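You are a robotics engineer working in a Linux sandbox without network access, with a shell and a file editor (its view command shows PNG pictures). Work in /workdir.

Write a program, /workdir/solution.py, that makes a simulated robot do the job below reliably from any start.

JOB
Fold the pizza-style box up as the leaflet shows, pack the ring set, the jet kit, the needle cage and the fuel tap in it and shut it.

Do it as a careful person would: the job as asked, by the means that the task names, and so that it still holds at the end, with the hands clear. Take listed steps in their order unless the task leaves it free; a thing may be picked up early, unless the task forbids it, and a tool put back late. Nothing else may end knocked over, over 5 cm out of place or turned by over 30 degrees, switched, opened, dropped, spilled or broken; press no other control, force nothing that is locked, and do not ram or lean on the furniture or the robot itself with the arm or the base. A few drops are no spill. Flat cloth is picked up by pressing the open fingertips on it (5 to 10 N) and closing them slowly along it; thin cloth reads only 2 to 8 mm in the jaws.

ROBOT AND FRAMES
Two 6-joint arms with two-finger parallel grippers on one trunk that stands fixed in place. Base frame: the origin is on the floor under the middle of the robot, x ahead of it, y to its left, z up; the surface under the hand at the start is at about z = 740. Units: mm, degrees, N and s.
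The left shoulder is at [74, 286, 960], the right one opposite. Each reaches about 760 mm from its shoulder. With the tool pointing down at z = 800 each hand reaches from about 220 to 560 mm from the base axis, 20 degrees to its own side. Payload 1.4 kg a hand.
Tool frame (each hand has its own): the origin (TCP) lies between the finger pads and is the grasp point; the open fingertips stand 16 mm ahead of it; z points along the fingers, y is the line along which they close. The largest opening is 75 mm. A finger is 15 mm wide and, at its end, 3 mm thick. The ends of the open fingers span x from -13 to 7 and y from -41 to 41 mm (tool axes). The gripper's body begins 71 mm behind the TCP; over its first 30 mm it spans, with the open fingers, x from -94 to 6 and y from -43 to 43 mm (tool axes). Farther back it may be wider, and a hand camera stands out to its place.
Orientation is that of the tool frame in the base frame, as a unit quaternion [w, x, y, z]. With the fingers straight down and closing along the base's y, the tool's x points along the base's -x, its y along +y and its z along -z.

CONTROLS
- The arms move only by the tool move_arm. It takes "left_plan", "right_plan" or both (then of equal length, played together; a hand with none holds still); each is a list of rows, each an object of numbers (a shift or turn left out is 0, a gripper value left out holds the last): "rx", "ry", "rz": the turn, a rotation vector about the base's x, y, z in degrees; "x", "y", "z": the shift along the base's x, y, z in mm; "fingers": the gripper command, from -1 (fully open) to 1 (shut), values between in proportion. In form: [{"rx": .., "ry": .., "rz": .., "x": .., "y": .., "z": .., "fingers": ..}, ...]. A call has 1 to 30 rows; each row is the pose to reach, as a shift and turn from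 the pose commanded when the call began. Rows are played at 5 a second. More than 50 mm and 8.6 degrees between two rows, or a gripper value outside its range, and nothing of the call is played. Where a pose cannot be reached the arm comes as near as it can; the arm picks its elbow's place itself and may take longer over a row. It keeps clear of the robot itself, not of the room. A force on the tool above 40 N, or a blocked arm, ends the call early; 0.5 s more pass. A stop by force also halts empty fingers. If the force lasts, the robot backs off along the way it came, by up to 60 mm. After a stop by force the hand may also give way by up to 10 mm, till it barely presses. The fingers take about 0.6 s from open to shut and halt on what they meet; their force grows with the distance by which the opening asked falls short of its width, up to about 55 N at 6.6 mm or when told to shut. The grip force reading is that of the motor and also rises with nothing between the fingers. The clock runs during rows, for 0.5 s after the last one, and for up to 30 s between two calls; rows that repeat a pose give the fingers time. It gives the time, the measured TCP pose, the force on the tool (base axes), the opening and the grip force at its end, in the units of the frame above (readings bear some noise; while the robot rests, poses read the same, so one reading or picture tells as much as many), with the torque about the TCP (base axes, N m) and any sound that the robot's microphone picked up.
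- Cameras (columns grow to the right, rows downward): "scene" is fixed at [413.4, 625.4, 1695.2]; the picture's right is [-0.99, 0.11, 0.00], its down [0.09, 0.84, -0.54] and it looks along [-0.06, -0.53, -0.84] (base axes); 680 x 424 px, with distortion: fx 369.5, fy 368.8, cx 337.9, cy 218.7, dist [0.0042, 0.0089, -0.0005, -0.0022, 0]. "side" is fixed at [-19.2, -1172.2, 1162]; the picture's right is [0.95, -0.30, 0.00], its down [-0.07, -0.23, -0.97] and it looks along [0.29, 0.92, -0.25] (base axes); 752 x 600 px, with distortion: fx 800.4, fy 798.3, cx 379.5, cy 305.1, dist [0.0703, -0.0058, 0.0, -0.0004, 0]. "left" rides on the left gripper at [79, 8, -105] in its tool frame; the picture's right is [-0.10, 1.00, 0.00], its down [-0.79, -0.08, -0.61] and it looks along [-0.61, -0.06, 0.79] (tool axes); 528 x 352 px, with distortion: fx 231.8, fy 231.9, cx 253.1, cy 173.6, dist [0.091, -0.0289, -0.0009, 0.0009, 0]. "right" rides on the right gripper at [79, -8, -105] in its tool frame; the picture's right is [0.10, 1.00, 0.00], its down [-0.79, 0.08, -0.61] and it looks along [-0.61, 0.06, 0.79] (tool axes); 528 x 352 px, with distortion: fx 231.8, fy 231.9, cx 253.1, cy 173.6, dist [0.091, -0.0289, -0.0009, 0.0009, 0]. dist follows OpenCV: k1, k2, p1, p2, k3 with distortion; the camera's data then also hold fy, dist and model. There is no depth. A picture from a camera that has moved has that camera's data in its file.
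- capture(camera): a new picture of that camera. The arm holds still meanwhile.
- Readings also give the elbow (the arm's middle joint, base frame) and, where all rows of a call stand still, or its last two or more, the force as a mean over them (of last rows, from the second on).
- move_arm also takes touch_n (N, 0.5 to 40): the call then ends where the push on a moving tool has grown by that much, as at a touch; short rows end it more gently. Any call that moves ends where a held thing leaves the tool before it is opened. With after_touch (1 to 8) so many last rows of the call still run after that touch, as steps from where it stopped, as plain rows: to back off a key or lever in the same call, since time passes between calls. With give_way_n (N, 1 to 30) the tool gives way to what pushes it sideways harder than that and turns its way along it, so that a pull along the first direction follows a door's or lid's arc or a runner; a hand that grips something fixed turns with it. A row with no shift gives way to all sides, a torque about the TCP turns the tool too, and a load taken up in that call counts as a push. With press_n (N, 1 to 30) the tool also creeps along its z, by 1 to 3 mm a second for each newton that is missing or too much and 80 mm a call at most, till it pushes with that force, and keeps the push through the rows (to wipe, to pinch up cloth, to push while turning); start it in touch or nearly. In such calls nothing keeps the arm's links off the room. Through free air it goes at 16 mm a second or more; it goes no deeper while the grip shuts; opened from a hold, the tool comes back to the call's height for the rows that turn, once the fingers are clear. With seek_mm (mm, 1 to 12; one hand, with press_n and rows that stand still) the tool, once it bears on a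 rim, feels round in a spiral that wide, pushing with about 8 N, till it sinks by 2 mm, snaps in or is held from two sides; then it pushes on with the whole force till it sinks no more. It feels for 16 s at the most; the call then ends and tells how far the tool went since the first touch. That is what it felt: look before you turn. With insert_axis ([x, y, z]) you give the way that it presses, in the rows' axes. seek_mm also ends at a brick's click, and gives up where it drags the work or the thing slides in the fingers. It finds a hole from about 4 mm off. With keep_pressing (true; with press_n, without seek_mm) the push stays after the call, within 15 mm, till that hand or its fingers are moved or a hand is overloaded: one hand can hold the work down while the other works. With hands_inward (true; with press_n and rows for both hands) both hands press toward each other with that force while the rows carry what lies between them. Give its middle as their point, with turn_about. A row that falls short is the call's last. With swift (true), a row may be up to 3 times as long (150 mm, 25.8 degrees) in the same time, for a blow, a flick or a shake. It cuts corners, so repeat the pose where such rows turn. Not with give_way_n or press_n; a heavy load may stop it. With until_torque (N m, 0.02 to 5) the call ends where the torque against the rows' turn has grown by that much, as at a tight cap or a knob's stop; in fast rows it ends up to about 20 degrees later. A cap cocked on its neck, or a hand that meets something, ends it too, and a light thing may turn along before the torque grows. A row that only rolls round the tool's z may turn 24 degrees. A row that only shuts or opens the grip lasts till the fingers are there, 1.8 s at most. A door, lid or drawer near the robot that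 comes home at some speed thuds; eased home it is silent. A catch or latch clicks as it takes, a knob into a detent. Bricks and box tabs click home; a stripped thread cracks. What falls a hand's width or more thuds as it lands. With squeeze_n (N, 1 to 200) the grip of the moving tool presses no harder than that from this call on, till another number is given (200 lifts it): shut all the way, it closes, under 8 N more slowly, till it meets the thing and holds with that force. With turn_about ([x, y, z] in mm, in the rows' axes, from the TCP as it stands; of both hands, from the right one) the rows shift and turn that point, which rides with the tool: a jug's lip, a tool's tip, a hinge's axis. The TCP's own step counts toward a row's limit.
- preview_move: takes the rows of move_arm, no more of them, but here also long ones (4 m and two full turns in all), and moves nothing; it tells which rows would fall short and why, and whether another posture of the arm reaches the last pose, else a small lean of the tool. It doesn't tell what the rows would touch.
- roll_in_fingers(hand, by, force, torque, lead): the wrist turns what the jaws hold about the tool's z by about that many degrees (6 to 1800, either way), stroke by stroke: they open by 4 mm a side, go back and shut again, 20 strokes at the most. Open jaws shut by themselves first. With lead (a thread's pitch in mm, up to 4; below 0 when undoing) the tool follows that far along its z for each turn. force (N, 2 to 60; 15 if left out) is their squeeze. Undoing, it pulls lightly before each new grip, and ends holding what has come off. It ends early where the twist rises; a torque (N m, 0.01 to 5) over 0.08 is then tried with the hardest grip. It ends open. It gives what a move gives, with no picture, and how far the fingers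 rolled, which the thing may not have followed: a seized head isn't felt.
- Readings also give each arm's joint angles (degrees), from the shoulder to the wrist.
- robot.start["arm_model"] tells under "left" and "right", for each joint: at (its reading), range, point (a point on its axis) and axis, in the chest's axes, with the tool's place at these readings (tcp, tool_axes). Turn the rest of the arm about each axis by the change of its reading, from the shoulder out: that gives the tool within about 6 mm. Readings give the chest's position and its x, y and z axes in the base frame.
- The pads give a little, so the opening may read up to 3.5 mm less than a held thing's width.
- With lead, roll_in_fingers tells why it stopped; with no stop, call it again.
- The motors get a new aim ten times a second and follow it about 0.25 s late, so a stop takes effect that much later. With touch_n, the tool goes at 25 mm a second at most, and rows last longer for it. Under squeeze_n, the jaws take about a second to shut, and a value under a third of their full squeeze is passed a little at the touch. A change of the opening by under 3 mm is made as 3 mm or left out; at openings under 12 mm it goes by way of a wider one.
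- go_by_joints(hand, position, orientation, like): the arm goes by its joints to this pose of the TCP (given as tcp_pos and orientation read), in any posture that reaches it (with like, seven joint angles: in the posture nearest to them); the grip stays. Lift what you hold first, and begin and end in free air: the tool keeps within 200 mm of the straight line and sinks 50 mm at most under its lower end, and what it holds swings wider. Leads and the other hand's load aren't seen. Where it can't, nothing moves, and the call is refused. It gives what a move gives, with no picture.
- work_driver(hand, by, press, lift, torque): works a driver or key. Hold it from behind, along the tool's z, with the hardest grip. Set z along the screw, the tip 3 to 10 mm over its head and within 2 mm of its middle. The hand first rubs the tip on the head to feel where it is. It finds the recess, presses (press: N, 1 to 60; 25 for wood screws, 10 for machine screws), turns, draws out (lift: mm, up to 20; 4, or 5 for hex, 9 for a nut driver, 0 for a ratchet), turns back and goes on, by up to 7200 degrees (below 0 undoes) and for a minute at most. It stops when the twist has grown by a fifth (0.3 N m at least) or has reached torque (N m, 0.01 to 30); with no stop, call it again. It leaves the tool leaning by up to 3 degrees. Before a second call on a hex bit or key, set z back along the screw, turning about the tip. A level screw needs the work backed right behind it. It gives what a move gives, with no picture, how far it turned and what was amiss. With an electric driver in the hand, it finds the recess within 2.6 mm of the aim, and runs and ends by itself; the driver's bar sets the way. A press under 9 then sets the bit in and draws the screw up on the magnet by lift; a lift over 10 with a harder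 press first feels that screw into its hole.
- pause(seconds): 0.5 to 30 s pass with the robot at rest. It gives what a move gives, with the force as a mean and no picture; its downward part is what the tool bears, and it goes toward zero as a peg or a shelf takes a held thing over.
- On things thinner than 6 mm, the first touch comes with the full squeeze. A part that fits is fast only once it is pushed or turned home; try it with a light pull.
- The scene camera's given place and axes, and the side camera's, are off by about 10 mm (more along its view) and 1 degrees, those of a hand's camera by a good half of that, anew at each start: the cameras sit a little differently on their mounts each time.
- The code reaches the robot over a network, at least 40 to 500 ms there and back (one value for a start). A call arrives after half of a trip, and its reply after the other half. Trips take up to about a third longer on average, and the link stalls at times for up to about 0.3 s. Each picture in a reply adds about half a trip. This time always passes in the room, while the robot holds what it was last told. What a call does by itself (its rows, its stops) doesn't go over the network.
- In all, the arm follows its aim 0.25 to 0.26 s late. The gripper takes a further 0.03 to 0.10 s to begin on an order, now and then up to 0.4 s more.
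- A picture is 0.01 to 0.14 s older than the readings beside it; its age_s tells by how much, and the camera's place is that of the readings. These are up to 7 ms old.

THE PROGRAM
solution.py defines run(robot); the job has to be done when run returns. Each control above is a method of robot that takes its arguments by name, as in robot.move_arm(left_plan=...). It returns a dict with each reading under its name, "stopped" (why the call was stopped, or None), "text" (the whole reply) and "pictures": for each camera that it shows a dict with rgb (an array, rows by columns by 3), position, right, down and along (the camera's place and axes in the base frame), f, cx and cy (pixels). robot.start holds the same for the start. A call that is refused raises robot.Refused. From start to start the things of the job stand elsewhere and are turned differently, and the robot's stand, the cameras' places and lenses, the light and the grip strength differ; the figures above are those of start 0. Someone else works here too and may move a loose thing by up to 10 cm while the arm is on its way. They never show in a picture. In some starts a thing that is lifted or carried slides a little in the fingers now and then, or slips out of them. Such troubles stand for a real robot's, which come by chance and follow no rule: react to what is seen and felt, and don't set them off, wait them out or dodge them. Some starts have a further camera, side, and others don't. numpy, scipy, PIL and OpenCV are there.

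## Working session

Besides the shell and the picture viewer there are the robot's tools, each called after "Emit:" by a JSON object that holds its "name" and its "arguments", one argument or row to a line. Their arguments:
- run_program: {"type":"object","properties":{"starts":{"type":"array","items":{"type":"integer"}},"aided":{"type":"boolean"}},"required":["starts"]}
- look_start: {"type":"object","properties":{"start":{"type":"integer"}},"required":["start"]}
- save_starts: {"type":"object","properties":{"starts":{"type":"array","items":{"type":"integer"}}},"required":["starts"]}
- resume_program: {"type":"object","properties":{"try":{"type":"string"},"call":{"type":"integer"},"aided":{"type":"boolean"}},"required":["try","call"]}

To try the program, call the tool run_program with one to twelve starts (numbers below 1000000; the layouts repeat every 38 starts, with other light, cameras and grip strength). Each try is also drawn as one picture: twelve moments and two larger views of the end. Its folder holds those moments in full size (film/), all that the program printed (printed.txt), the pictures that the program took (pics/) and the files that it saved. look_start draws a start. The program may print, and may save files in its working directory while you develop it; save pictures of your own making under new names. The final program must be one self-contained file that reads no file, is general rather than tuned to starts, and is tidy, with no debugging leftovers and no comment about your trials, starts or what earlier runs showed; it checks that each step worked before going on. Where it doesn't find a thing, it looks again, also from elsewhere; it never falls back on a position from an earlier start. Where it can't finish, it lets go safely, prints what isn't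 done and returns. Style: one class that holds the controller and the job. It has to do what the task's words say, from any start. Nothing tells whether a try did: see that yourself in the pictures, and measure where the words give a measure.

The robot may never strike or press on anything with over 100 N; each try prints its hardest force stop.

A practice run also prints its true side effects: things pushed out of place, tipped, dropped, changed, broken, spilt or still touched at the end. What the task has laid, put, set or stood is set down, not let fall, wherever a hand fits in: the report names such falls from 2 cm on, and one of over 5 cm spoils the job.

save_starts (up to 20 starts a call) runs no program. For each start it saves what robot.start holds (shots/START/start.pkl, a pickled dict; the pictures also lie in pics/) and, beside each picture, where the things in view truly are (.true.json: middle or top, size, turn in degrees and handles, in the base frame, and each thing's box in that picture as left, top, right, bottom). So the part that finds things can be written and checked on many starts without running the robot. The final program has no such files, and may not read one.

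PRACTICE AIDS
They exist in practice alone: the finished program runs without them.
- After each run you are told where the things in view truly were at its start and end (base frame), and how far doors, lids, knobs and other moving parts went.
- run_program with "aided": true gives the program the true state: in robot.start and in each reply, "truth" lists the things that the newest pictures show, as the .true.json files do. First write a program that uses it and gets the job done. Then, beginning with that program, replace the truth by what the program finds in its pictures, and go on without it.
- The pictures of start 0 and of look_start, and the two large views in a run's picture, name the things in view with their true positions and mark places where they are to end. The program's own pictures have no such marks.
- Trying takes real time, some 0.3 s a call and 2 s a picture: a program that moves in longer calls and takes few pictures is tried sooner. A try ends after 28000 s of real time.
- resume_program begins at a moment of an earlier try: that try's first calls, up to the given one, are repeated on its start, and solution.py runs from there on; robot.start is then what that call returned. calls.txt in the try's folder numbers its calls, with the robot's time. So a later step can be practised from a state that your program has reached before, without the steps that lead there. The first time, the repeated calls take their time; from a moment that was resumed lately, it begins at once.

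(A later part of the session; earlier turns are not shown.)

View /workdir/v/fin.png

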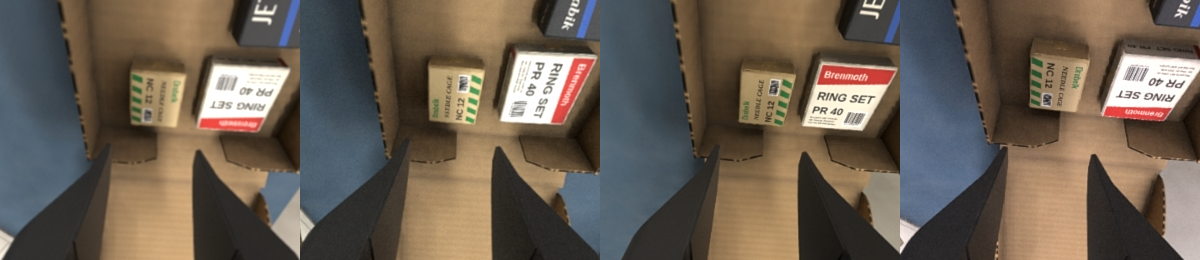

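```bash
cd /workdir; ls src; wc -l src/*; cat src/i_parts.py
```

```text
a_model.py
b_vision.py
c_control.py
d_look.py
e_fold.py
f_consts.py
g_front.py
h_lid.py
i_parts.py
j_job.py
old_e_fold.txt
old_iron.txt
   235 src/a_model.py
   225 src/b_vision.py
   315 src/c_control.py
   311 src/d_look.py
   360 src/e_fold.py
    34 src/f_consts.py
   146 src/g_front.py
   132 src/h_lid.py
   223 src/i_parts.py
    85 src/j_job.py
   166 src/old_e_fold.txt
    34 src/old_iron.txt
  2266 total

    # ------------------------------------------------------------ the parts

    def part_grip(self, place, way, lean, short, level=0):
        """The pose that holds a part whose underside lies at a place, so far short of its middle and over the table."""
        heading = rz(place[2] + way)
        R = heading @ ry(-lean) @ DOWN
        p = vec(*place[:2], 0) - R @ PAD - heading[:, 0] * short
        p[2] = TABLE + level + np.interp(lean, (45, 53), (2, 13)) - (R @ fingertip(R, -UP))[2]
        return self.in_box(p, R)

    def sight(self, name, highs=(0,)):
        """Seeks a part in a new picture, with a liking for its last place.

        Gives the fit, the place, and by which of these heights the hand is higher than it reads."""
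        view, last, found = self.view("right", self.capture("right")), self.parts.get(name, np.zeros(3)), [(0, None, 0)]
        for high in highs:
            place, score = find_part((*view[:-1], view[-1] + UP * (high + 2)), name, self.table)
            if score:
                found.append((score - high ** 2 / 1e4 + 0.08 * (np.linalg.norm((place - last)[:2]) < 25), place, high))
        return max(found, key=lambda sighting: sighting[0])

    def seek(self, name, glimpses=()):
        """Looks for a part where it was last, all over its half of the table, and at whatever is a little like it."""
        last = [self.parts[name][:2]] if name in self.parts else []
        spots, sightings, done = [*last, *glimpses, *SPOTS], [], []
        while spots and len(done) < 2 * len(SPOTS):
            done.append(spots.pop(0))
            spot, obstacles, options = self.in_box(vec(*done[-1], TABLE), DOWN)[0], [self.obstacles()], []
            for R, cost in self.leanings("right", spot, range(-30, 51, 10), range(-90, 91, 30)):
                score, path = self.rate("right", [(spot - R[:, 2] * 145, R)], OPEN, obstacles)
                options += [(score - 4 * cost, path[0])] * int(score > 4)
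            if options:
                self.travel("right", self.choose(options, name), OPEN)
                score, place, _ = self.sight(name, (-12, 0))
                sightings.append((score, place))
                if score > SURE:
                    break
                if score > FAINT and cdist([place[:2]], done).min() > 35:
                    spots.insert(0, place[:2])
        self.parts[name] = self.choose([sighting for sighting in sightings if sighting[0] > LIKELY], f"find the {name}")

    def packed(self, name):
        """Whether a part was last seen within the box's walls."""
        return name in self.parts and abs(self.in_box(vec(*self.parts[name][:2], TABLE), DOWN)[0]).max() < 72

    def plan_move(self, name, targets, level, failed):
        """Plans a part's move to one of these (cost, place) targets, or gives None.

        A plan is the grip, the part's width in it, the opening for it, and the pose and the place to set it down at."""
        (length, width, _), floor = PARTS[name][0], CARD * self.packed(name)
        obstacles, options = [self.obstacles({}, [name])], []
        for way, lean, short in product(range(0, 360, 90), (*range(-30, 41, 10), 45, 49, 53), (0, 13)):
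            size = length if way % 180 else width
            if level and (size > width + 5 or lean > 40) or short and lean < 40:
                continue
            for opening, skew in product((OPEN, size + 14)[:1 + (size < 58)], (0, -12, 12, -24, 24)[:1 if size > 62 else 5]):
                p, R = self.part_grip(self.parts[name], way + skew, lean, short, floor)
                score, path = self.rate("right", [(p + UP * z, R) for z in (0, 25, 60)], opening, obstacles)
                if score > 0:
                    misses = sum(abs(grip[0] - way) < 45 and grip[1] == lean for grip in failed)
                    score = min(score, 8) - (OPEN - opening) / 2 - 8 * misses
                    break
            else:
                continue
            for cost, place in targets:
                ends = []
                for swing in (0, 180) if level else (-way,):
                    p, R = self.part_grip(place, way + swing - (way % 180 if level else 0), lean, short, level)
                    room, end = self.rate("right", [(p, R), (p + UP * (66 if level else 30), R)], size + 10, obstacles)
                    if room > 0:
                        awkward = abs(lean - 10) / 10 + abs(skew) / 5 + (size - width) / 3 + short / 4
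                        total = score + min(room, 6) - cost - awkward
                        plan = (way + skew, lean, short), size, opening, (p, R), place + (0, 0, swing * (not level))
                        ends.append((total - abs(end[0] - path[0]).max() / 60, plan))
                options += ends
                if ends:
                    break
        return self.choose(options, name) if options else None

    def move_part(self, name, targets, level=0, goes=8):
        """Takes a part to the first of some places that can be reached; False if none can."""
        failed = []
        for _ in range(goes):
            if name not in self.parts:
                self.seek(name)
            if level and np.linalg.norm((self.parts[name] - targets()[0][1])[:2]) < 15:
                return True
            before, floor = self.parts[name], CARD * self.packed(name)
            plan = self.plan_move(name, targets(), level, failed)
            if plan is None:
                return False
            grip, size, opening, end, place = plan
            (p, R), hover = self.part_grip(before, *grip), 52 + max(grip[1], 0) * 0.6 + 6 * floor
            if not self.travel("right", self.nearest("right", p + UP * hover, R), OPEN):
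                failed.append(grip)
                continue
            score, seen, high = self.sight(name, range(-18, 7, 6))
            if score < SURE:
                failed.append(grip)
                self.seek(name, [seen[:2]] if score > FAINT else [])
                continue
            self.parts[name] = seen
            period = 90 if PARTS[name][0][0] == PARTS[name][0][1] else 180
            change = seen - before
            change[2] = (change[2] + period / 2) % period - period / 2
            if np.linalg.norm(change / (25, 25, 15)) > 1:
                continue
            p, R = self.part_grip(before + change, *grip, floor - 0.7 * high)
            heights = np.array((42, 30, 22, 15, 9, 4, 0)) + np.r_[6 * floor, 8 * floor, 4 * floor, np.zeros(4)]
            self.steer("right", [(p + UP * z, R) for z in heights], [opening] * 7, [np.zeros(6)] * 7, (2,))
            if -6 < self.grip("right", 0, 25) - size < 6:
                try:
                    arrived = self.carry(name, end, level or floor)
                except RuntimeError:
                    self.travel("right", self.nearest("right", p + UP * 30, R))
                    self.set_down((p, R), size)
                    raise
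                if arrived:
                    self.set_down(end, size)
                    self.parts[name] = place
                    score, seen, _ = self.sight(name)
                    if score > LIKELY and np.linalg.norm((seen - place)[:2]) < 50:
                        return True
                    self.seek(name)
                    if self.packed(name) or not level:
                        return True
                    continue
            failed.append(grip)
            (p, R), _ = self.pose("right"), self.grip("right", opening)
            self.follow("right", [(p + UP * z, R) for z in (15, 35, 55)], free=True)
            self.parts[name] = vec(*self.arm("right")[0][:2], before[2])
            self.seek(name)
        raise RuntimeError(f"pick up the {name}")

    def carry(self, name, end, boxed):
        """Carries a part to over a pose, low but clear of the other parts and the walls; False if it slips out."""
        (p, R), width, goal = self.pose("right", self.aim["right"]), self.width("right"), self.nearest("right", *end)
        n = 3 + int(max(np.linalg.norm(end[0] - p) / 30, abs(goal - self.aim["right"]).max() / 7))
        others = [self.in_box(vec(*place[:2], TABLE), DOWN)[0][:2] for other, place in self.parts.items() if other != name]
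        poses = [(p + UP * 15, R)]
        for at, q in zip(np.linspace(p, end[0], n), np.linspace(self.aim["right"], goal, n)):
            high = np.interp(cdist([at[:2]], np.reshape(others, (-1, 2))).min(initial=999), (65, 110), (47, 32))
            if boxed:
                high = max(high, np.interp(box_distance(at[:2], -90, 90), (60, 110), (66, 32)))
            poses.append((at + UP * high, self.pose("right", q)[1]))
        poses.append((end[0] + UP * (42 if boxed else 32), end[1]))
        self.make_room("right", [self.nearest("right", *pose) for pose in poses])
        there = self.follow("right", poses, rest=2, free=True)
        for _ in range(3):
            if abs(self.width("right") - width) > 5:
                return False
            if there and (abs(end[0][:2]).max() > 90 or self.look("right")):
                break
            there = self.travel("right", self.nearest("right", *poses[-1]))
        return abs(self.width("right") - width) < 5

    def set_down(self, end, size):
        """Lowers a part till it stands, lets go of it and lifts the hand."""
        (p, R), high = end, self.pose("right")[0][2] - end[0][2]
        heights = [high, *np.arange(high - 4, 14, -12), 11, 6, 1, -2]
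        self.steer("right", [(p + UP * z, R) for z in heights], [0] * len(heights), [np.zeros(6)] * len(heights), (2,))
        self.grip("right", min(size + 10, OPEN))
        p, R = self.pose("right")
        self.follow("right", [(p + UP * z, R) for z in (8, 25, 50, 75)], free=True)

    def standing(self, place, station):
        """A score for how well the box, at a station's place, lies on the table and clear of the leaflet's foot."""
        rim = np.vstack([points @ R.T + shift for points, R, shift in zip(RIMS, *frames(self.angles()))])[::3]
        ahead, aside = (self.leaflet[self.leaflet[:, 2] == TABLE, :2] - place[:2] - (rim @ rz(place[2]).T)[:, None, :2]).T
        gap = np.where(abs(aside) < 12, ahead, np.hypot(ahead, aside)).min(initial=40)
        return gap / 2 - max(0, self.table[0] + STATIONS[station][2] - place[0]) / 3

    def station(self, name):
        """The place for the box that suits a stage of the work."""
        if name in self.stations:
            return self.stations[name]
        (near, far), options = np.array(STATIONS[name][:2], float), []
        for x, swing in product(range(350, 451, 5), (0, -4, 4, 8)):
            place = near + (far - near) * (x - near[0]) / (far[0] - near[0]) + (0, 0, swing)
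            options.append((self.standing(place, name) - abs(x - near[0]) / 15 - abs(swing) / 2, place))
        return self.choose(options, "find a place for the box")

    def in_way(self, places):
        """How deep places lie in the room that the blank needs on its way to its first station and there."""
        depths = []
        for x, y, swing in np.linspace(self.state[PLACE], self.station("front"), 5)[1:]:
            local = (places - (x, y)) @ rz(swing)[:2, :2]
            depths.append(np.minimum(200 - abs(local[..., 0]), local[..., 1] + np.interp(abs(local[..., 0]), (130, 200), (310, 215))))
        return np.max(depths, 0)

    def free_places(self, name, cost):
        """Places where a part can stand free on the table, the cheapest first."""
        places = self.room[(self.room < (680, 0)).all(1)]
        others = [place[:2] for other, place in self.parts.items() if other != name]
        places = places[(cdist(places, np.reshape(others, (-1, 2))).min(1, initial=99) > 76) & (cdist(places, self.leaflet[:, :2]).min(1, initial=99) > 70)]
        costs = cost(places)
        return [(costs[i], vec(*places[i], atan(places[i, 1] + 300, places[i, 0] - 60))) for i in np.argsort(costs)[:40]]

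    def clear_way(self):
        """Sets the parts that lie where the box is folded aside."""
        def cost(places):
            reach = np.linalg.norm(places - (60, -300), axis=1)
            return np.maximum(self.in_way(places) + 10, 0) / 2 + abs(reach - 300) / 60 + places[:, 1] / 100

        for name in sorted(PARTS, key=lambda n: self.parts.get(n, (0, 0))[1]):
            if name not in self.parts or self.in_way(self.parts[name][:2]) > 0:
                self.move_part(name, lambda: self.free_places(name, cost))

    def pack(self, name):
        """Puts a part in its place in the box, by way of a better place on the table if need be."""
        def slot():
            origin, axes = self.box()
            return [(0, vec(*(origin + axes @ (*PARTS[name][3], 0))[:2], self.state[5] + 90))]

        def cost(places):
            return np.linalg.norm(places - self.state[:2] - (0, -260), axis=1) / 30

        for _ in range(2):
            if self.move_part(name, slot, CARD) or self.packed(name):
                return
            self.move_part(name, lambda: self.free_places(name, cost))
        raise RuntimeError(f"reach the {name}")
```

```bash
cd /workdir; cat src/b_vision.py
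```

```text
# ---------------------------------------------------------------- pictures

CAMERA_AXES = {h: turn(turn_of(np.c_[(-0.098 * s, 0.995, 0), (-0.786, -0.077 * s, -0.613), (-0.61, -0.06 * s, 0.79)]))
               for h, s in SIDE.items()}
# Colours, as bounds on their hues less those of the table.
BLUE, SHADED_BLUE = ((-0.16, -0.05, -0.6), (0.13, 0.05, 0.45)), ((-0.16, -0.07, -1.1), (0.16, 0.07, 0.45))
BROWN, WHITE = ((0.55, -0.03, -1), (1.1, 0.11, 0.7)), ((0.2, -0.06, 0.25), (0.56, 0.08, 9))
# name: size, the colour of the body, the colour of the label, the place in the box
PARTS = {
    "ring set": ((54, 54, 18), WHITE, ((0.6, -9, -0.6), (9, -0.15, 0.6)), (-30, 45)),
    "jet kit": ((60, 42, 20), ((0.1, -0.1, -9), (0.45, 0.06, -0.3)), ((-9, -9, -0.7), (-0.2, -0.05, 0.3)), (-34, -22)),
    "needle cage": ((45, 40, 20), ((0.45, 0, -0.9), (0.95, 0.16, 9)), ((0.1, 0.14, -0.4), (0.85, 9, 0.7)), (37, 48)),
    "fuel tap": ((66, 46, 21), WHITE, ((1.05, 0.18, -0.3), (9, 9, 0.9)), (35, -19)),
}
FINGER_OUTLINE = np.array([(6, 23, -48.5), (6, 20, -40), (6, 15.8, -30.4), (6, 10.7, -18.3), (6, 7.8, -11),
                           (6, 6.1, -3.2), (6, 3, 15.5), (6, 0, 16.3), (-4.6, 0, 16.3), (-11, 0, 10.2),
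                           (-22, 0, -3.8), (-33, 0, -22)])


def project(pic, points, R, c):
    """Pixels of points for a camera with the axes R at c."""
    local = (points - c) @ R
    x, y = (local[..., i] / np.maximum(local[..., 2], 1e-3) for i in (0, 1))
    k1, k2, p1, p2, _ = pic["dist"]
    r2 = np.minimum(x * x + y * y, 2.6)
    g = 1 + k1 * r2 + k2 * r2 * r2
    return np.stack([(x * g + 2 * p1 * x * y + p2 * (r2 + 2 * x * x)) * pic["f"] + pic["cx"],
                     (y * g + p1 * (r2 + 2 * y * y) + 2 * p2 * x * y) * pic["fy"] + pic["cy"]], -1)


def sample(image, pixels):
    """An image's values at pixels that need not be whole."""
    flat = pixels.reshape(len(pixels), -1, 2).astype(np.float32)
    values = cv2.remap(image, flat[..., 0], flat[..., 1], cv2.INTER_LINEAR, borderMode=cv2.BORDER_REPLICATE)
    return values.reshape(*pixels.shape[:-1], *image.shape[2:])


def peaks(values, at, span):
    """Place and height of each row's best peak, with a liking for the middle."""
    rows, best = np.arange(len(values)), np.argmax(values * np.exp(-0.5 * (at / span) ** 2), 1)
    j = np.clip(best, 1, len(at) - 2)
    a, b, c = values[rows, j - 1], values[rows, j], values[rows, j + 1]
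    shift = np.clip(0.5 * (a - c) / np.minimum(a - 2 * b + c, -1e-6), -1, 1)
    return at[j] + (at[1] - at[0]) * shift, np.where((j == best) & (b >= a) & (b >= c), b, 0)


def inside(outline, points):
    """Which of the points lie within an outline."""
    a, b = np.asarray(outline, float), np.roll(outline, -1, 0)
    x, y = points[:, :1], points[:, 1:2]
    with np.errstate(all="ignore"):
        crossed = x < a[:, 0] + (y - a[:, 1]) * (b[:, 0] - a[:, 0]) / (b[:, 1] - a[:, 1])
    return (((a[:, 1] > y) != (b[:, 1] > y)) & crossed).sum(1) % 2 == 1


def cast(axes, shifts, c, points):
    """The first panel (or -1) on each ray from c, and its distance as a share of the point's."""
    share, hit = np.full(len(points), np.inf), np.full(len(points), -1)
    for i, (R, shift) in enumerate(zip(axes, shifts)):
        eye, ray = (c - shift) @ R, (points - c) @ R
        with np.errstate(all="ignore"):
            s = (CARD * (eye[2] > CARD / 2) - eye[2]) / ray[:, 2]
            at = eye[:2] + ray[:, :2] * s[:, None]
            near = np.flatnonzero((s > 0) & (s < share) & (at > LOW[i, :2]).all(1) & (at < HIGH[i, :2]).all(1))
        near = near[inside(OUTLINES[i], at[near])]
        for slot in SLOTS if i == 0 else ():
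            near = near[~inside(slot, at[near])]
        share[near], hit[near] = s[near], i
    return hit, share


def edge_samples():
    """Points along the panels' outlines and the creases: panel, place, direction and kind."""
    rows, lines = [], []
    for name in CREASES:
        _, middle, axis, outline = PANELS[name]
        ends = [(vec(*p) - middle) @ axis for p in outline if abs((vec(*p) - middle) @ (-axis[1], axis[0])) < 0.1]
        lines.append(middle + np.outer(np.arange(min(ends), max(ends)), axis))
        if name not in ("wall top", "inner wall"):
            rows += [(NAMES.index(name), *p, *axis, GROOVE) for p in lines[-1][7:-6:9]]
    for i, outline in [*enumerate(OUTLINES), *((0, np.array(slot[::-1], float)) for slot in SLOTS)]:
        for a, b in zip(outline, np.roll(outline, -1, 0)):
            length = np.linalg.norm(b - a)
            n = int((length - 2) / 5)
            for p in (a + unit(b - a) * (1.5 + (k + 0.5) / n * (length - 3)) for k in range(n)):
                rows.append((i, *p, *unit(b - a), FOLD if cdist([p], np.vstack(lines)).min() < 1 else CUT))
    rows = np.array(rows)
    return rows[:, 0].astype(int), rows[:, 1:3], rows[:, 3:5], rows[:, 5]


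CUT, FOLD, GROOVE = range(3)
EDGE_PANEL, EDGE_AT, EDGE_WAY, EDGE_KIND = edge_samples()
RIMS = [np.insert(EDGE_AT[EDGE_PANEL == i], 2, CARD / 2, 1) for i in range(len(NAMES))]


def camera_mount(pic, hand, width):
    """A hand camera's axes and place in the tool frame, from the fingers' outline, and the share that fits."""
    light = cv2.GaussianBlur(np.log(pic["rgb"].astype(np.float32).max(2) + 20), (0, 0), 0.7)
    rows = []
    for s in (-1, 1):
        outline = FINGER_OUTLINE[2:-1] * (1, s, 1) + (0, s * width / 2, 0)
        for a, b in zip(outline, outline[1:]):
            n = max(3, int(np.linalg.norm(b - a) / 2))
            rows += [(*(a + (b - a) * (k + 0.5) / n), *unit(b - a), s) for k in range(n)]
    points, ways, signs = np.split(np.array(rows), [3, 6], 1)

    def pose(x):
        return turn(x[3:]) @ CAMERA_AXES[hand], vec(79, 8 * SIDE[hand], -105) + x[:3]

    def seen(x):
        u = project(pic, points, *pose(x))
        return u, unit(project(pic, points + ways, *pose(x)) - u)[:, ::-1] * (-1, 1) * signs

    grid = [np.r_[CAMERA_AXES[hand] @ d, 0, 0, 0] for d in product(*[np.arange(-12, 13, step) for step in (1.5, 1.5, 4)])]
    u, normal = np.array([project(pic, points, *pose(x)) for x in grid]), seen(np.zeros(6))[1]
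    x = grid[np.argmax(np.minimum(sample(light, u + 2 * normal) - sample(light, u - 2 * normal), 0.4).sum(1))]
    prior = np.diag(vec(6, 6, 6, 0.3, 0.3, 0.3) ** -2)
    for span in (4, 3, 2):
        (u, normal), at = seen(x), np.arange(-span - 1, span + 1.1, 0.5)
        profile = np.exp(sample(light, u[:, None] + normal[:, None] * at[:, None]))
        offset, height = peaks(profile[:, 4:] - profile[:, :-4], at[2:-2], span)
        found = u + normal * offset[:, None]
        for _ in range(3):
            miss, *nudged = (((project(pic, points, *pose(x + e)) - found) * normal).sum(1)[height > 6]
                             for e in np.vstack([np.zeros(6), np.eye(6) * 0.05]))
            J, weight = (np.array(nudged) - miss).T / 0.05, 2 / (1 + (miss / 0.7) ** 2)
            x = x - np.linalg.solve(J.T @ (J * weight[:, None]) + prior, J.T @ (weight * miss) + prior @ x)
    return pose(x), (abs(miss) < 0.8).sum() / len(points)


def own_hand_mask(pic, mount, width):
    """Where a hand camera sees its own fingers and gripper."""
    mask = np.zeros(pic["rgb"].shape[:2], np.uint8)
    shapes = [np.vstack([(6, 24, -70), FINGER_OUTLINE, (-58, 0, -40), (6, 0, -70)]) * (1, s, 1) + (0, s * width / 2, 0) for s in (-1, 1)]
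    shapes.append(np.array([(6, s * y, z) for s in (-1, 1) for y, z in ((66, -66), (66, -85), (60, -100))[::s]]))
    for shape in shapes:
        cv2.fillPoly(mask, [project(pic, shape, *mount).astype(np.int32)], 1)
    mask[315:, 60:470] = 1
    return cv2.dilate(mask, np.ones((7, 7), np.uint8))


def hues(rgb):
    """Logarithmic red over blue, green over the mean of both, and brightness."""
    r, g, b = np.moveaxis(np.log(rgb.astype(np.float32) + 10), -1, 0)
    return np.dstack([r - b, g - (r + b) / 2, (r + g + b) / 3])


def within(values, bounds):
    return ((values > bounds[0]) & (values < bounds[1])).all(-1)


def grid(low, high, step):
    """Places on the table's plane; rows run along x and columns along y."""
    return np.dstack(np.meshgrid(*(np.arange(a, b, step, float) for a, b in zip(low, high)), indexing="ij"))


def shadow(shapes, eye, z, step):
    """The outline that flat shapes cast from an eye on a level plane: a mask, and the place of its first cell."""
    flat = [(eye + (s - eye) * ((z - eye[2]) / np.minimum(s[:, 2:] - eye[2], -40)))[:, :2] for s in shapes]
    low, high = np.vstack(flat).min(0) - 5 * step, np.vstack(flat).max(0) + 5 * step
    mask = np.zeros(np.ceil((high - low) / step).astype(int), np.uint8)
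    for outline in flat:
        cv2.fillPoly(mask, [np.round((outline - low)[:, ::-1] / step * 16).astype(np.int32)], 1, shift=4)
    return mask, low


def overlap(field, mask):
    """The sum of a field under a mask, for each cell that the mask's first cell may lie on."""
    return cv2.filter2D(field.astype(np.float32), -1, mask.astype(np.float32), anchor=(0, 0), borderType=cv2.BORDER_CONSTANT)


def footprint(name, place, margin=0):
    """The corners of a part's underside, for its place (x, y, turn) on the table."""
    half = vec(*PARTS[name][0][:2], 0) / 2 + (margin, margin, 0)
    return half * np.array([(1, 1, 0), (-1, 1, 0), (-1, -1, 0), (1, -1, 0)]) @ rz(place[2]).T + (*place[:2], TABLE)


def top_view(view, places, z):
    """A view's hues at these places of a level plane, and which of them it shows."""
    pic, tones, hidden, R, c = view
    points = np.dstack([places, np.full(places.shape[:2], z)])
    u, local = project(pic, points, R, c), (points - c) @ R
    ahead = np.hypot(local[..., 0], local[..., 1]) < 1.55 * local[..., 2]
    shown = ahead & within(u, (1, vec(*hidden.shape[::-1]) - 2))
    return sample(tones, u), shown & (sample(hidden, u) < 0.5)


def find_part(view, name, corner):
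    """A part's place (x, y, turn) beyond the table's corner in a view, and how well it fits there."""
    size, body, label, _ = PARTS[name]
    top, best, eye = TABLE + size[2], (None, 0), view[-1]
    places = grid(corner - 10, (800, 300), 2.5)
    tones, shown = top_view(view, places, top)
    seeds = cv2.GaussianBlur((within(tones, label) & shown).astype(np.float32), (0, 0), 5)
    seeds *= np.sqrt(cv2.GaussianBlur((within(tones, body) & shown).astype(np.float32), (0, 0), 8))
    for _ in range(3):
        _, height, _, (column, row) = cv2.minMaxLoc(seeds)
        if height < 0.03:
            break
        cv2.circle(seeds, (column, row), 22, 0, -1)
        seed = places[row, column]
        near = grid(seed - 110, seed + 110, 1.5)
        tones, shown = top_view(view, near, top)
        marked = within(tones, label) * shown
        own = marked | within(tones, body)
        shaded = own | within(tones, (vec(*body[0]) - (0.08, 0, 1.3), body[1])) & ~within(tones, BLUE)
        plain = within(tones, BLUE) | within(tones, BROWN) & ~own
        inner, outer = (0.4 + 0.1 * own + 0.5 * shaded - 1.4 * plain) * shown, (1.0 * plain - 0.5 * own - 0.5 * shaded) * shown

        def fit(angle, middle):
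            foot = footprint(name, (*middle, angle))
            lid = foot + (0, 0, size[2])
            faces = [lid] + [np.array([foot[i - 1], foot[i], lid[i], lid[i - 1]]) for i in range(4)]
            mask, first = shadow(faces, eye, top, 1.5)
            ring = cv2.dilate(mask, np.ones((9, 9), np.uint8)) - mask
            score = (overlap(inner, mask) + 0.7 * overlap(outer, ring)) / (mask.sum() + 0.7 * ring.sum())
            middles = middle + near - first
            score = score * np.minimum(overlap(marked, mask) / 50, 1) * (middles > corner + 5).all(-1)
            _, score, _, (j, i) = cv2.minMaxLoc(score)
            return vec(*middles[i, j], angle), score

        place = max((fit(a, seed) for a in range(0, 180, 10)), key=lambda found: found[1])[0]
        best = max([best] + [fit(place[2] + a, place[:2]) for a in np.arange(-9, 10, 1.5)], key=lambda found: found[1])
    return best
```

```bash
cd /workdir; cat src/f_consts.py src/j_job.py; cat t_set.py; cat mkbatch.sh
```

```text
# ---------------------------------------------------------------- the work

HOLD, PRESS = 13.0, 21.0                    # the pushes that hold the box still, and the card down beside a crease
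FOOTING = 34.0                              # how far from the table's edge the card may be pressed
BENT = 45.0                                 # the least angle of the elbow joint at which a hand can turn an ear
# Per panel: the width of a strip before it, its length, and the places along the crease where it may be taken.
STRADDLE = {"left side": (0, 49.5, (-60, -30, 0, 30, 60)), "right side": (0, 49.5, (-60, -30, 0, 30, 60)),
            "wall top": (6.8, 45.6, (-20, 0, 20)), "lid flap": (0, 41, (-35, 0, 35)),
            "left lid wing": (0, 41, (-30, 0, 30)), "right lid wing": (0, 41, (-30, 0, 30))}
# The edge of the gripper's body that presses on the front wall, and the lean that this takes.
HEEL, HEEL_LEAN = vec(-94, 0, -62), 24
# The fits from which a part counts as found, as worth reaching for, and as worth a look.
SURE, LIKELY, FAINT = 0.68, 0.44, 0.22
# Where the right hand seeks a part that is not in its place.
SPOTS = ((320, -340), (240, -430), (205, -290), (480, -380), (620, -220), (470, -140), (310, -140), (230, -150), (400, 20))
# Where the left and the right hand look at the table from: place and roll.
STANCES = (((250, 210, 1000, 0), (250, -260, 1000, 0)), ((400, 120, 950, -30), (420, -230, 930, 20)),
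           ((330, 330, 960, 20), (330, -380, 940, -15)), ((200, 180, 980, -20), (195, -420, 980, -10)))
# Ways to lift a flat panel: the inner fingertip's distance from the crease, the tool's tilt, its push inward,
# and where the load lies.
STYLES = ((14, -3, 4, (0.18, 0.3)), (52, -2.4, 0, (0.18, 0.3)), (52, -2.4, 4, (0.2, 0.3, 0.4)))
PAD = vec(-3, 0, 7)                         # the middle of what the fingers hold a part with
# Where the box is best worked on, near to and far from the robot, and how far from the table's edge.
STATIONS = {
    "front": ((365, -55, 10), (445, -145, -6), 90),
    "right back ear": ((380, 85, -4), (445, 65, 22), 90),
    "left back ear": ((380, 85, -6), (445, 60, -14), 90),
    "back": ((380, 85, -6), (445, 140, 1), 112),
    "lid": ((380, 10, -8), (445, 0, -8), 90),
}
SIDES = ("left side", "right side")
FRONT = ("front wall", "wall top", "inner wall", "left front ear", "right front ear")

    # ------------------------------------------------------------ the job

    def fold_sides(self):
        """Folds both sides up, and each once more if it has sagged meanwhile."""
        sides = list(SIDES[::1 if self.state[0] > 385 else -1])
        try:
            self.fold_flat(sides[0], 76, "front")
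        except RuntimeError:
            sides.reverse()
            self.fold_flat(sides[0], 76, "front")
        for side in sides[::-1]:
            self.fold_flat(side, 76, "front")

    def turn_front_ears(self):
        self.slide("front")
        for ear in ("right front ear", "left front ear"):
            self.turn_ear(ear, 71, 100)

    def turn_back_ears(self):
        for ear, slack in (("right back ear", 1), ("left back ear", 1.5)):
            self.slide(ear, slack)
            self.turn_ear(ear, 86, 100)

    def fold_wings(self):
        """Creases the lid's flap and wings while the lid still lies on the table."""
        for name, goal in (("lid flap", 80), ("left lid wing", 90), ("right lid wing", 90)):
            self.fold_flat(name, goal, "back")

    def lift_lid(self):
        """Breaks the back wall's crease, so that the wall and the lid stay well off the table."""
        self.slide("lid")
        for low in (65, 65, 45, 35, 35):
            wall, lid = self.angles()["back wall"], self.angles()["lid"]
            if wall + lid < 10:
                self.raise_lid()
            else:
                self.stand_lid(low)
                if self.angles()["back wall"] > 24:
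                    return
        raise RuntimeError("stand the back wall and the lid up")

    def pack_parts(self):
        for name in PARTS:
            self.pack(name)

    def retire(self):
        """Lets go of the card and takes both hands well clear."""
        self.let_go()
        for hand in HANDS:
            if 1.2 < self.width(hand) < 10:
                self.grip(hand, 30)
            self.park(hand)

    def attempt(self, *actions):
        """Does these actions and tells whether they came to their end."""
        try:
            for action in actions:
                action()
            return True
        except Exception as trouble:
            print("Could not", trouble if isinstance(trouble, RuntimeError) else f"go on: {trouble!r}")
            return False

    def steps(self):
        """The job's steps, in their order, under their names."""
        return {"find the blank and the parts": self.survey, "make room for the blank": self.clear_way,
                "fold the sides up": self.fold_sides, "turn the front ears in": self.turn_front_ears,
                "fold and lock the front wall": self.fold_front, "turn the back ears in": self.turn_back_ears,
                "fold the lid's wings and flap": self.fold_wings, "raise the back wall and the lid": self.lift_lid,
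                "pack the parts": self.pack_parts, "shut the box": self.shut}

    def work(self):
        """Takes the steps in their order; one that fails is taken once more after a new look at the box."""
        left = self.steps()
        for words, step in self.steps().items():
            if not (self.attempt(step) or self.attempt(self.search, step)):
                break
            del left[words]
        self.attempt(self.retire)
        print("Not done: " + "; ".join(left) + "." if left else "The box is folded, packed and shut.")


def run(robot):
    BoxPacker(robot).work()
from dev import *
import t_reach,glob,sys,os,re
from multiprocessing import Pool
def one(job):
    f,name=job; s,d=t_reach.load(f); s.capture=lambda c:d['pic']
    score,seen,_=BoxPacker.sight(s,name,(-7,))
    T=d['known']; b=T['pizza-style box']; t=T[name]; true=((vec(*t['centre'])-b['centre'])@rz(b['yaw']))[:2]
    if seen is None: return f"{f} {name} none"
    e=s.in_box(vec(*seen[:2],TABLE),DOWN)[0][:2]
    return f,name,score,true-PARTS[name][3],e-PARTS[name][3]
if __name__=='__main__':
    F=[]
    for r in sorted(glob.glob('runs/08[56]_start*')):
        L=open(r+'/log.txt').read(); L=L[L.find('MARK lift_lid'):L.find('MARK pack_parts')]
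        for m in re.finditer(r'(\d+) \d+s set_down.*\nsight (\w+ \w+)',L): F.append((f"{r[5:]}/look{int(m[1])+1:03d}",m[2]))
    os.chdir('/tmp')
    with Pool(2) as p: R=[r for r in p.map(one,F)]
    print([r for r in R if isinstance(r,str)]); R=[r for r in R if not isinstance(r,str) and abs(r[3]).max()<60]
    for k in PARTS:
        E=np.array([r[4]-r[3] for r in R if r[1]==k]); Tt=np.array([r[3] for r in R if r[1]==k]); print(k,len(E),'seen-true',E.mean(0),E.std(0),abs(E).max(0),'true-slot',Tt.mean(0),Tt.std(0),'score',min(r[2] for r in R if r[1]==k))
    for r in R:
        if r[1]!="needle cage" and abs(r[4]-r[3]).max()>5: print(*r)
#!/bin/bash
# one-file practice version: the program plus the logging wrapper
cd /workdir; ./build.sh
( sed '/^def run(robot):/,$d' sol.py; sed -e '/^from sol import/d' -e 's/^import sol,/import /' dev.py; echo 'def run(robot): Dev(robot).job()' ) > solution.py
python3 -c "import solution"
```

```bash
cd /workdir; cat src/h_lid.py
```

```text
    def raise_lid(self):
        """Takes the lid by its flap and stands it up with the back wall."""
        hand, flap = "left", self.angles()["lid flap"]
        steps = [(a, 8 * min(1, a / 40), max(60, flap - a)) for a in np.linspace(0, 64, 13)]

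        def poses(grip):
            return [self.edge_grip("lid flap", *grip, f, f - 90, 16, {"back wall": wall, "lid": lid}) for wall, lid, f in steps]

        def ways():
            obstacles = [self.obstacles(dict(zip(("back wall", "lid", "lid flap"), step)), ["lid flap", "lid"]) for step in steps[::6]]
            scores = {grip: self.rate(hand, poses(grip)[::6], 20, obstacles)[0] for grip in product((-1, 1), range(-30, 31, 15), (0,))}
            return [(score - abs(grip[1]) / 10, grip) for grip, score in scores.items() if score > 0]

        grip = self.within_reach(ways, "reach the lid's flap")
        self.hold_down("right", vec(0, -45, CARD), rx(20) @ DOWN)
        if self.take_wall(hand, "lid flap", grip):
            self.follow(hand, poses(grip)[1:], rest=2)
            self.follow(hand, poses(grip)[-2:4:-1])
        p, R = self.pose(hand)
        self.follow(hand, [(p - R[:, 2] * z, R) for z in (0, 0, 15, 35, 55)], 30, free=True, squeeze_n=200)
        for name, angle, spread in (("back wall", 18, 8), ("lid", 2, 4), ("lid flap", 64, 6)):
            self.expect(name, angle, spread)
        self.look(hand, [{"back wall": a} for a in (0, 35)])

    def pointer(self, tip, tilt):
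        """The pose whose fingertips lie at a place, pointing down and by the tilt toward the lid's crease."""
        R = rx(tilt) @ DOWN
        return tip - R @ (0, 0, TIP), R

    def on_lid(self, wall, lid, reach, off):
        """The place so far along the lid from its crease and so far off its outer face."""
        middle, _, out, up = crease("lid", {"back wall": wall})
        return middle + (out * cos(lid) + up * sin(lid)) * reach + (out * sin(lid) - up * cos(lid)) * (off + CARD / 2)

    def pusher(self, total, low=65, off=0):
        """The pose that pushes on the lid's back when its two creases add up to an angle.

        Once the lid is up, it pushes so low, counted from the lid's crease."""
        wall = np.interp(total, (0, 40, 115), (0, 40, 90))
        reach = np.interp(total, (20, 45, 75), (148, 120, low))
        tip = self.on_lid(wall, total - wall, reach, off + np.interp(total, (20, 50), (12, 3)))
        return self.pointer(tip, -np.interp(total, (25, 45, 80, 130), (58, 65, 65, 30)))

    def get_behind(self):
        """Puts the left hand's fingers under the lid's end."""
        p, R = self.pusher(12, off=9)
        self.travel("left", self.nearest("left", p + (0, 45, 5), R), 0)
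        self.go("left", p, R, free=True)

    def stand_lid(self, low):
        """Pushes the back wall upright, so that it and the lid stay well up."""
        if self.holder != "right":
            self.hold_down("right", vec(0, -45, CARD), rx(20) @ DOWN)
        self.get_behind()
        self.follow("left", [self.pusher(a, low) for a in np.linspace(18, 116, 14)])
        p, R = self.pusher(12, off=9)
        back = [self.pusher(a, low) for a in np.linspace(110, 18, 11)]
        self.follow("left", back + [(p, R), (p + (0, 45, 5), R)], free=True)
        self.let_go()
        p, R = self.pose("right")
        self.follow("right", [(p + UP * 25, R), (p + (0, 10, 60), R), (p + (0, 30, 90), R)], rest=2, free=True)
        self.doubt(PLACE, (4, 4, 1.5))
        self.expect("back wall", 33, 7)
        self.expect("lid", 3, 5)
        self.look("right", [{"back wall": wall, "lid": lid} for wall, lid in ((15, 2), (15, 28), (30, 28))])

    def clamp(self, lid, width=OPEN, behind=0):
        """The pose with one fingertip on the lid and, when wide open, the other so far behind the back wall."""
        front = self.on_lid(90, lid, 65 - behind, 2)
        R = rx(-np.degrees(np.arccos((96 + behind - front[1]) / OPEN)) if width == OPEN else -38) @ DOWN
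        return front - R @ (0, -width / 2, TIP), R

    def lower_lid(self, low, behind):
        """Pushes the lid over while the right hand stops the box; True if the flap came down before the front wall."""
        self.get_behind()
        self.holder = "left"
        if not self.approach("right", *self.pointer(vec(0, -115, 45), 50), 0):
            return False
        self.go("right", *self.pointer(vec(0, -97, 36), 50), free=True)
        self.follow("left", [self.pusher(a, low) for a in np.linspace(18, 122, 14)])
        lids, widths = (38, 44, 50, 54, 57, 60, 64, 68, 72), (20, 40, 60, *[OPEN] * 6)
        steps = zip(lids, widths, behind * vec(0, 0.4, 0.8, 1, 1, 1, 0.7, 0.35, 0))
        self.follow("left", [self.clamp(*step) for step in steps], widths)
        rising = (-105, 42, 45), (-115, 55, 37), (-115, 62, 30), (-110, 62, 25)
        self.follow("right", [self.pointer(vec(0, y, z), tilt) for y, z, tilt in rising], free=True)
        return self.pose("left")[0][2] - self.clamp(72)[0][2] + self.lag("left") < 31

    def tuck_flap(self):
        """Steers the flap in behind the front wall with the right hand while the left one presses the lid down."""
        self.steer("right", [self.pointer(vec(0, y, 62), 25) for y in (-100, -90, -82, -76, -74)], [0] * 5,
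                   [vec(0, f, 0, 0, 0, TIP) for f in (0, 1.2, 2.4, 4, 4)], (3,))
        self.follow("left", [self.clamp(a) for a in (75, 78, 81)], load=[vec(0, 0, -f, 0, -37, TIP) for f in (3, 6, 9)])
        backing = zip((-74, -74, -74, -75, -77, -80, -83, -86, -90, -100, -120), (64, 66, 68, *[70] * 6, 75, 85))
        self.follow("right", [self.pointer(vec(0, y, z), 25) for y, z in backing],
                    load=[vec(0, f, 0, 0, 0, TIP) for f in (3.5, 2.6, 1.7, 0.8, 0)])
        self.follow("left", [self.clamp(a) for a in (84, 87, 90)], load=vec(0, 0, -9, 0, -37, TIP))
        self.go("right", *self.pointer(vec(0, -70, 80), 20))
        poses, loads = self.landing(self.pointer(vec(0, -70, 53), 20), vec(0, 0, TIP), 14, 22)
        self.follow("right", poses, load=loads, rest=3)
        self.unclamp()
        self.follow("right", [self.pointer(vec(0, -70 - z, 53 + z), 20) for z in (0, 0, 10, 30, 60)], load=np.zeros(6))

    def unclamp(self):
        """Takes the left hand off the lid, up and back."""
        (p, R), self.holder = self.pose("left", self.aim["left"]), None
        self.follow("left", [(p + vec(0, 0.4 + z / 200, 1) * z, R) for z in (0, 5, 15, 30, 60, 95, 130)], load=np.zeros(6), rest=3)

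    def shut(self):
        """Lowers the lid and tucks its flap in, till the box is seen to be shut."""
        for low, behind in ((65, 10), (55, 18), (45, 18)):
            self.slide("lid", 2.5)
            if self.lower_lid(low, behind):
                self.tuck_flap()
            elif self.holder:
                self.unclamp()
            if self.is_shut():
                return
        raise RuntimeError("shut the lid")

    def is_shut(self):
        """Looks at the box from over its front wall; False if the lid has sprung up again."""
        creases = ("back wall", "lid", "lid flap")
        sprung = [(52, 57, 0), *((wall, lid, 70) for wall in (25, 40, 60) for lid in (5, 30, 50))]
        for _ in range(3):
            self.travel("right", self.nearest("right", *self.pointer(vec(0, -110, 150), 20)), 40)
            self.doubt(PLACE, (5, 8, 2))
            for name in creases:
                self.expect(name, 89, 10)
            if self.look("right", [dict(zip(creases, angles)) for angles in sprung]):
                return all(self.angles()[name] > least for name, least in zip(creases, (80, 80, 60)))
        return False
```

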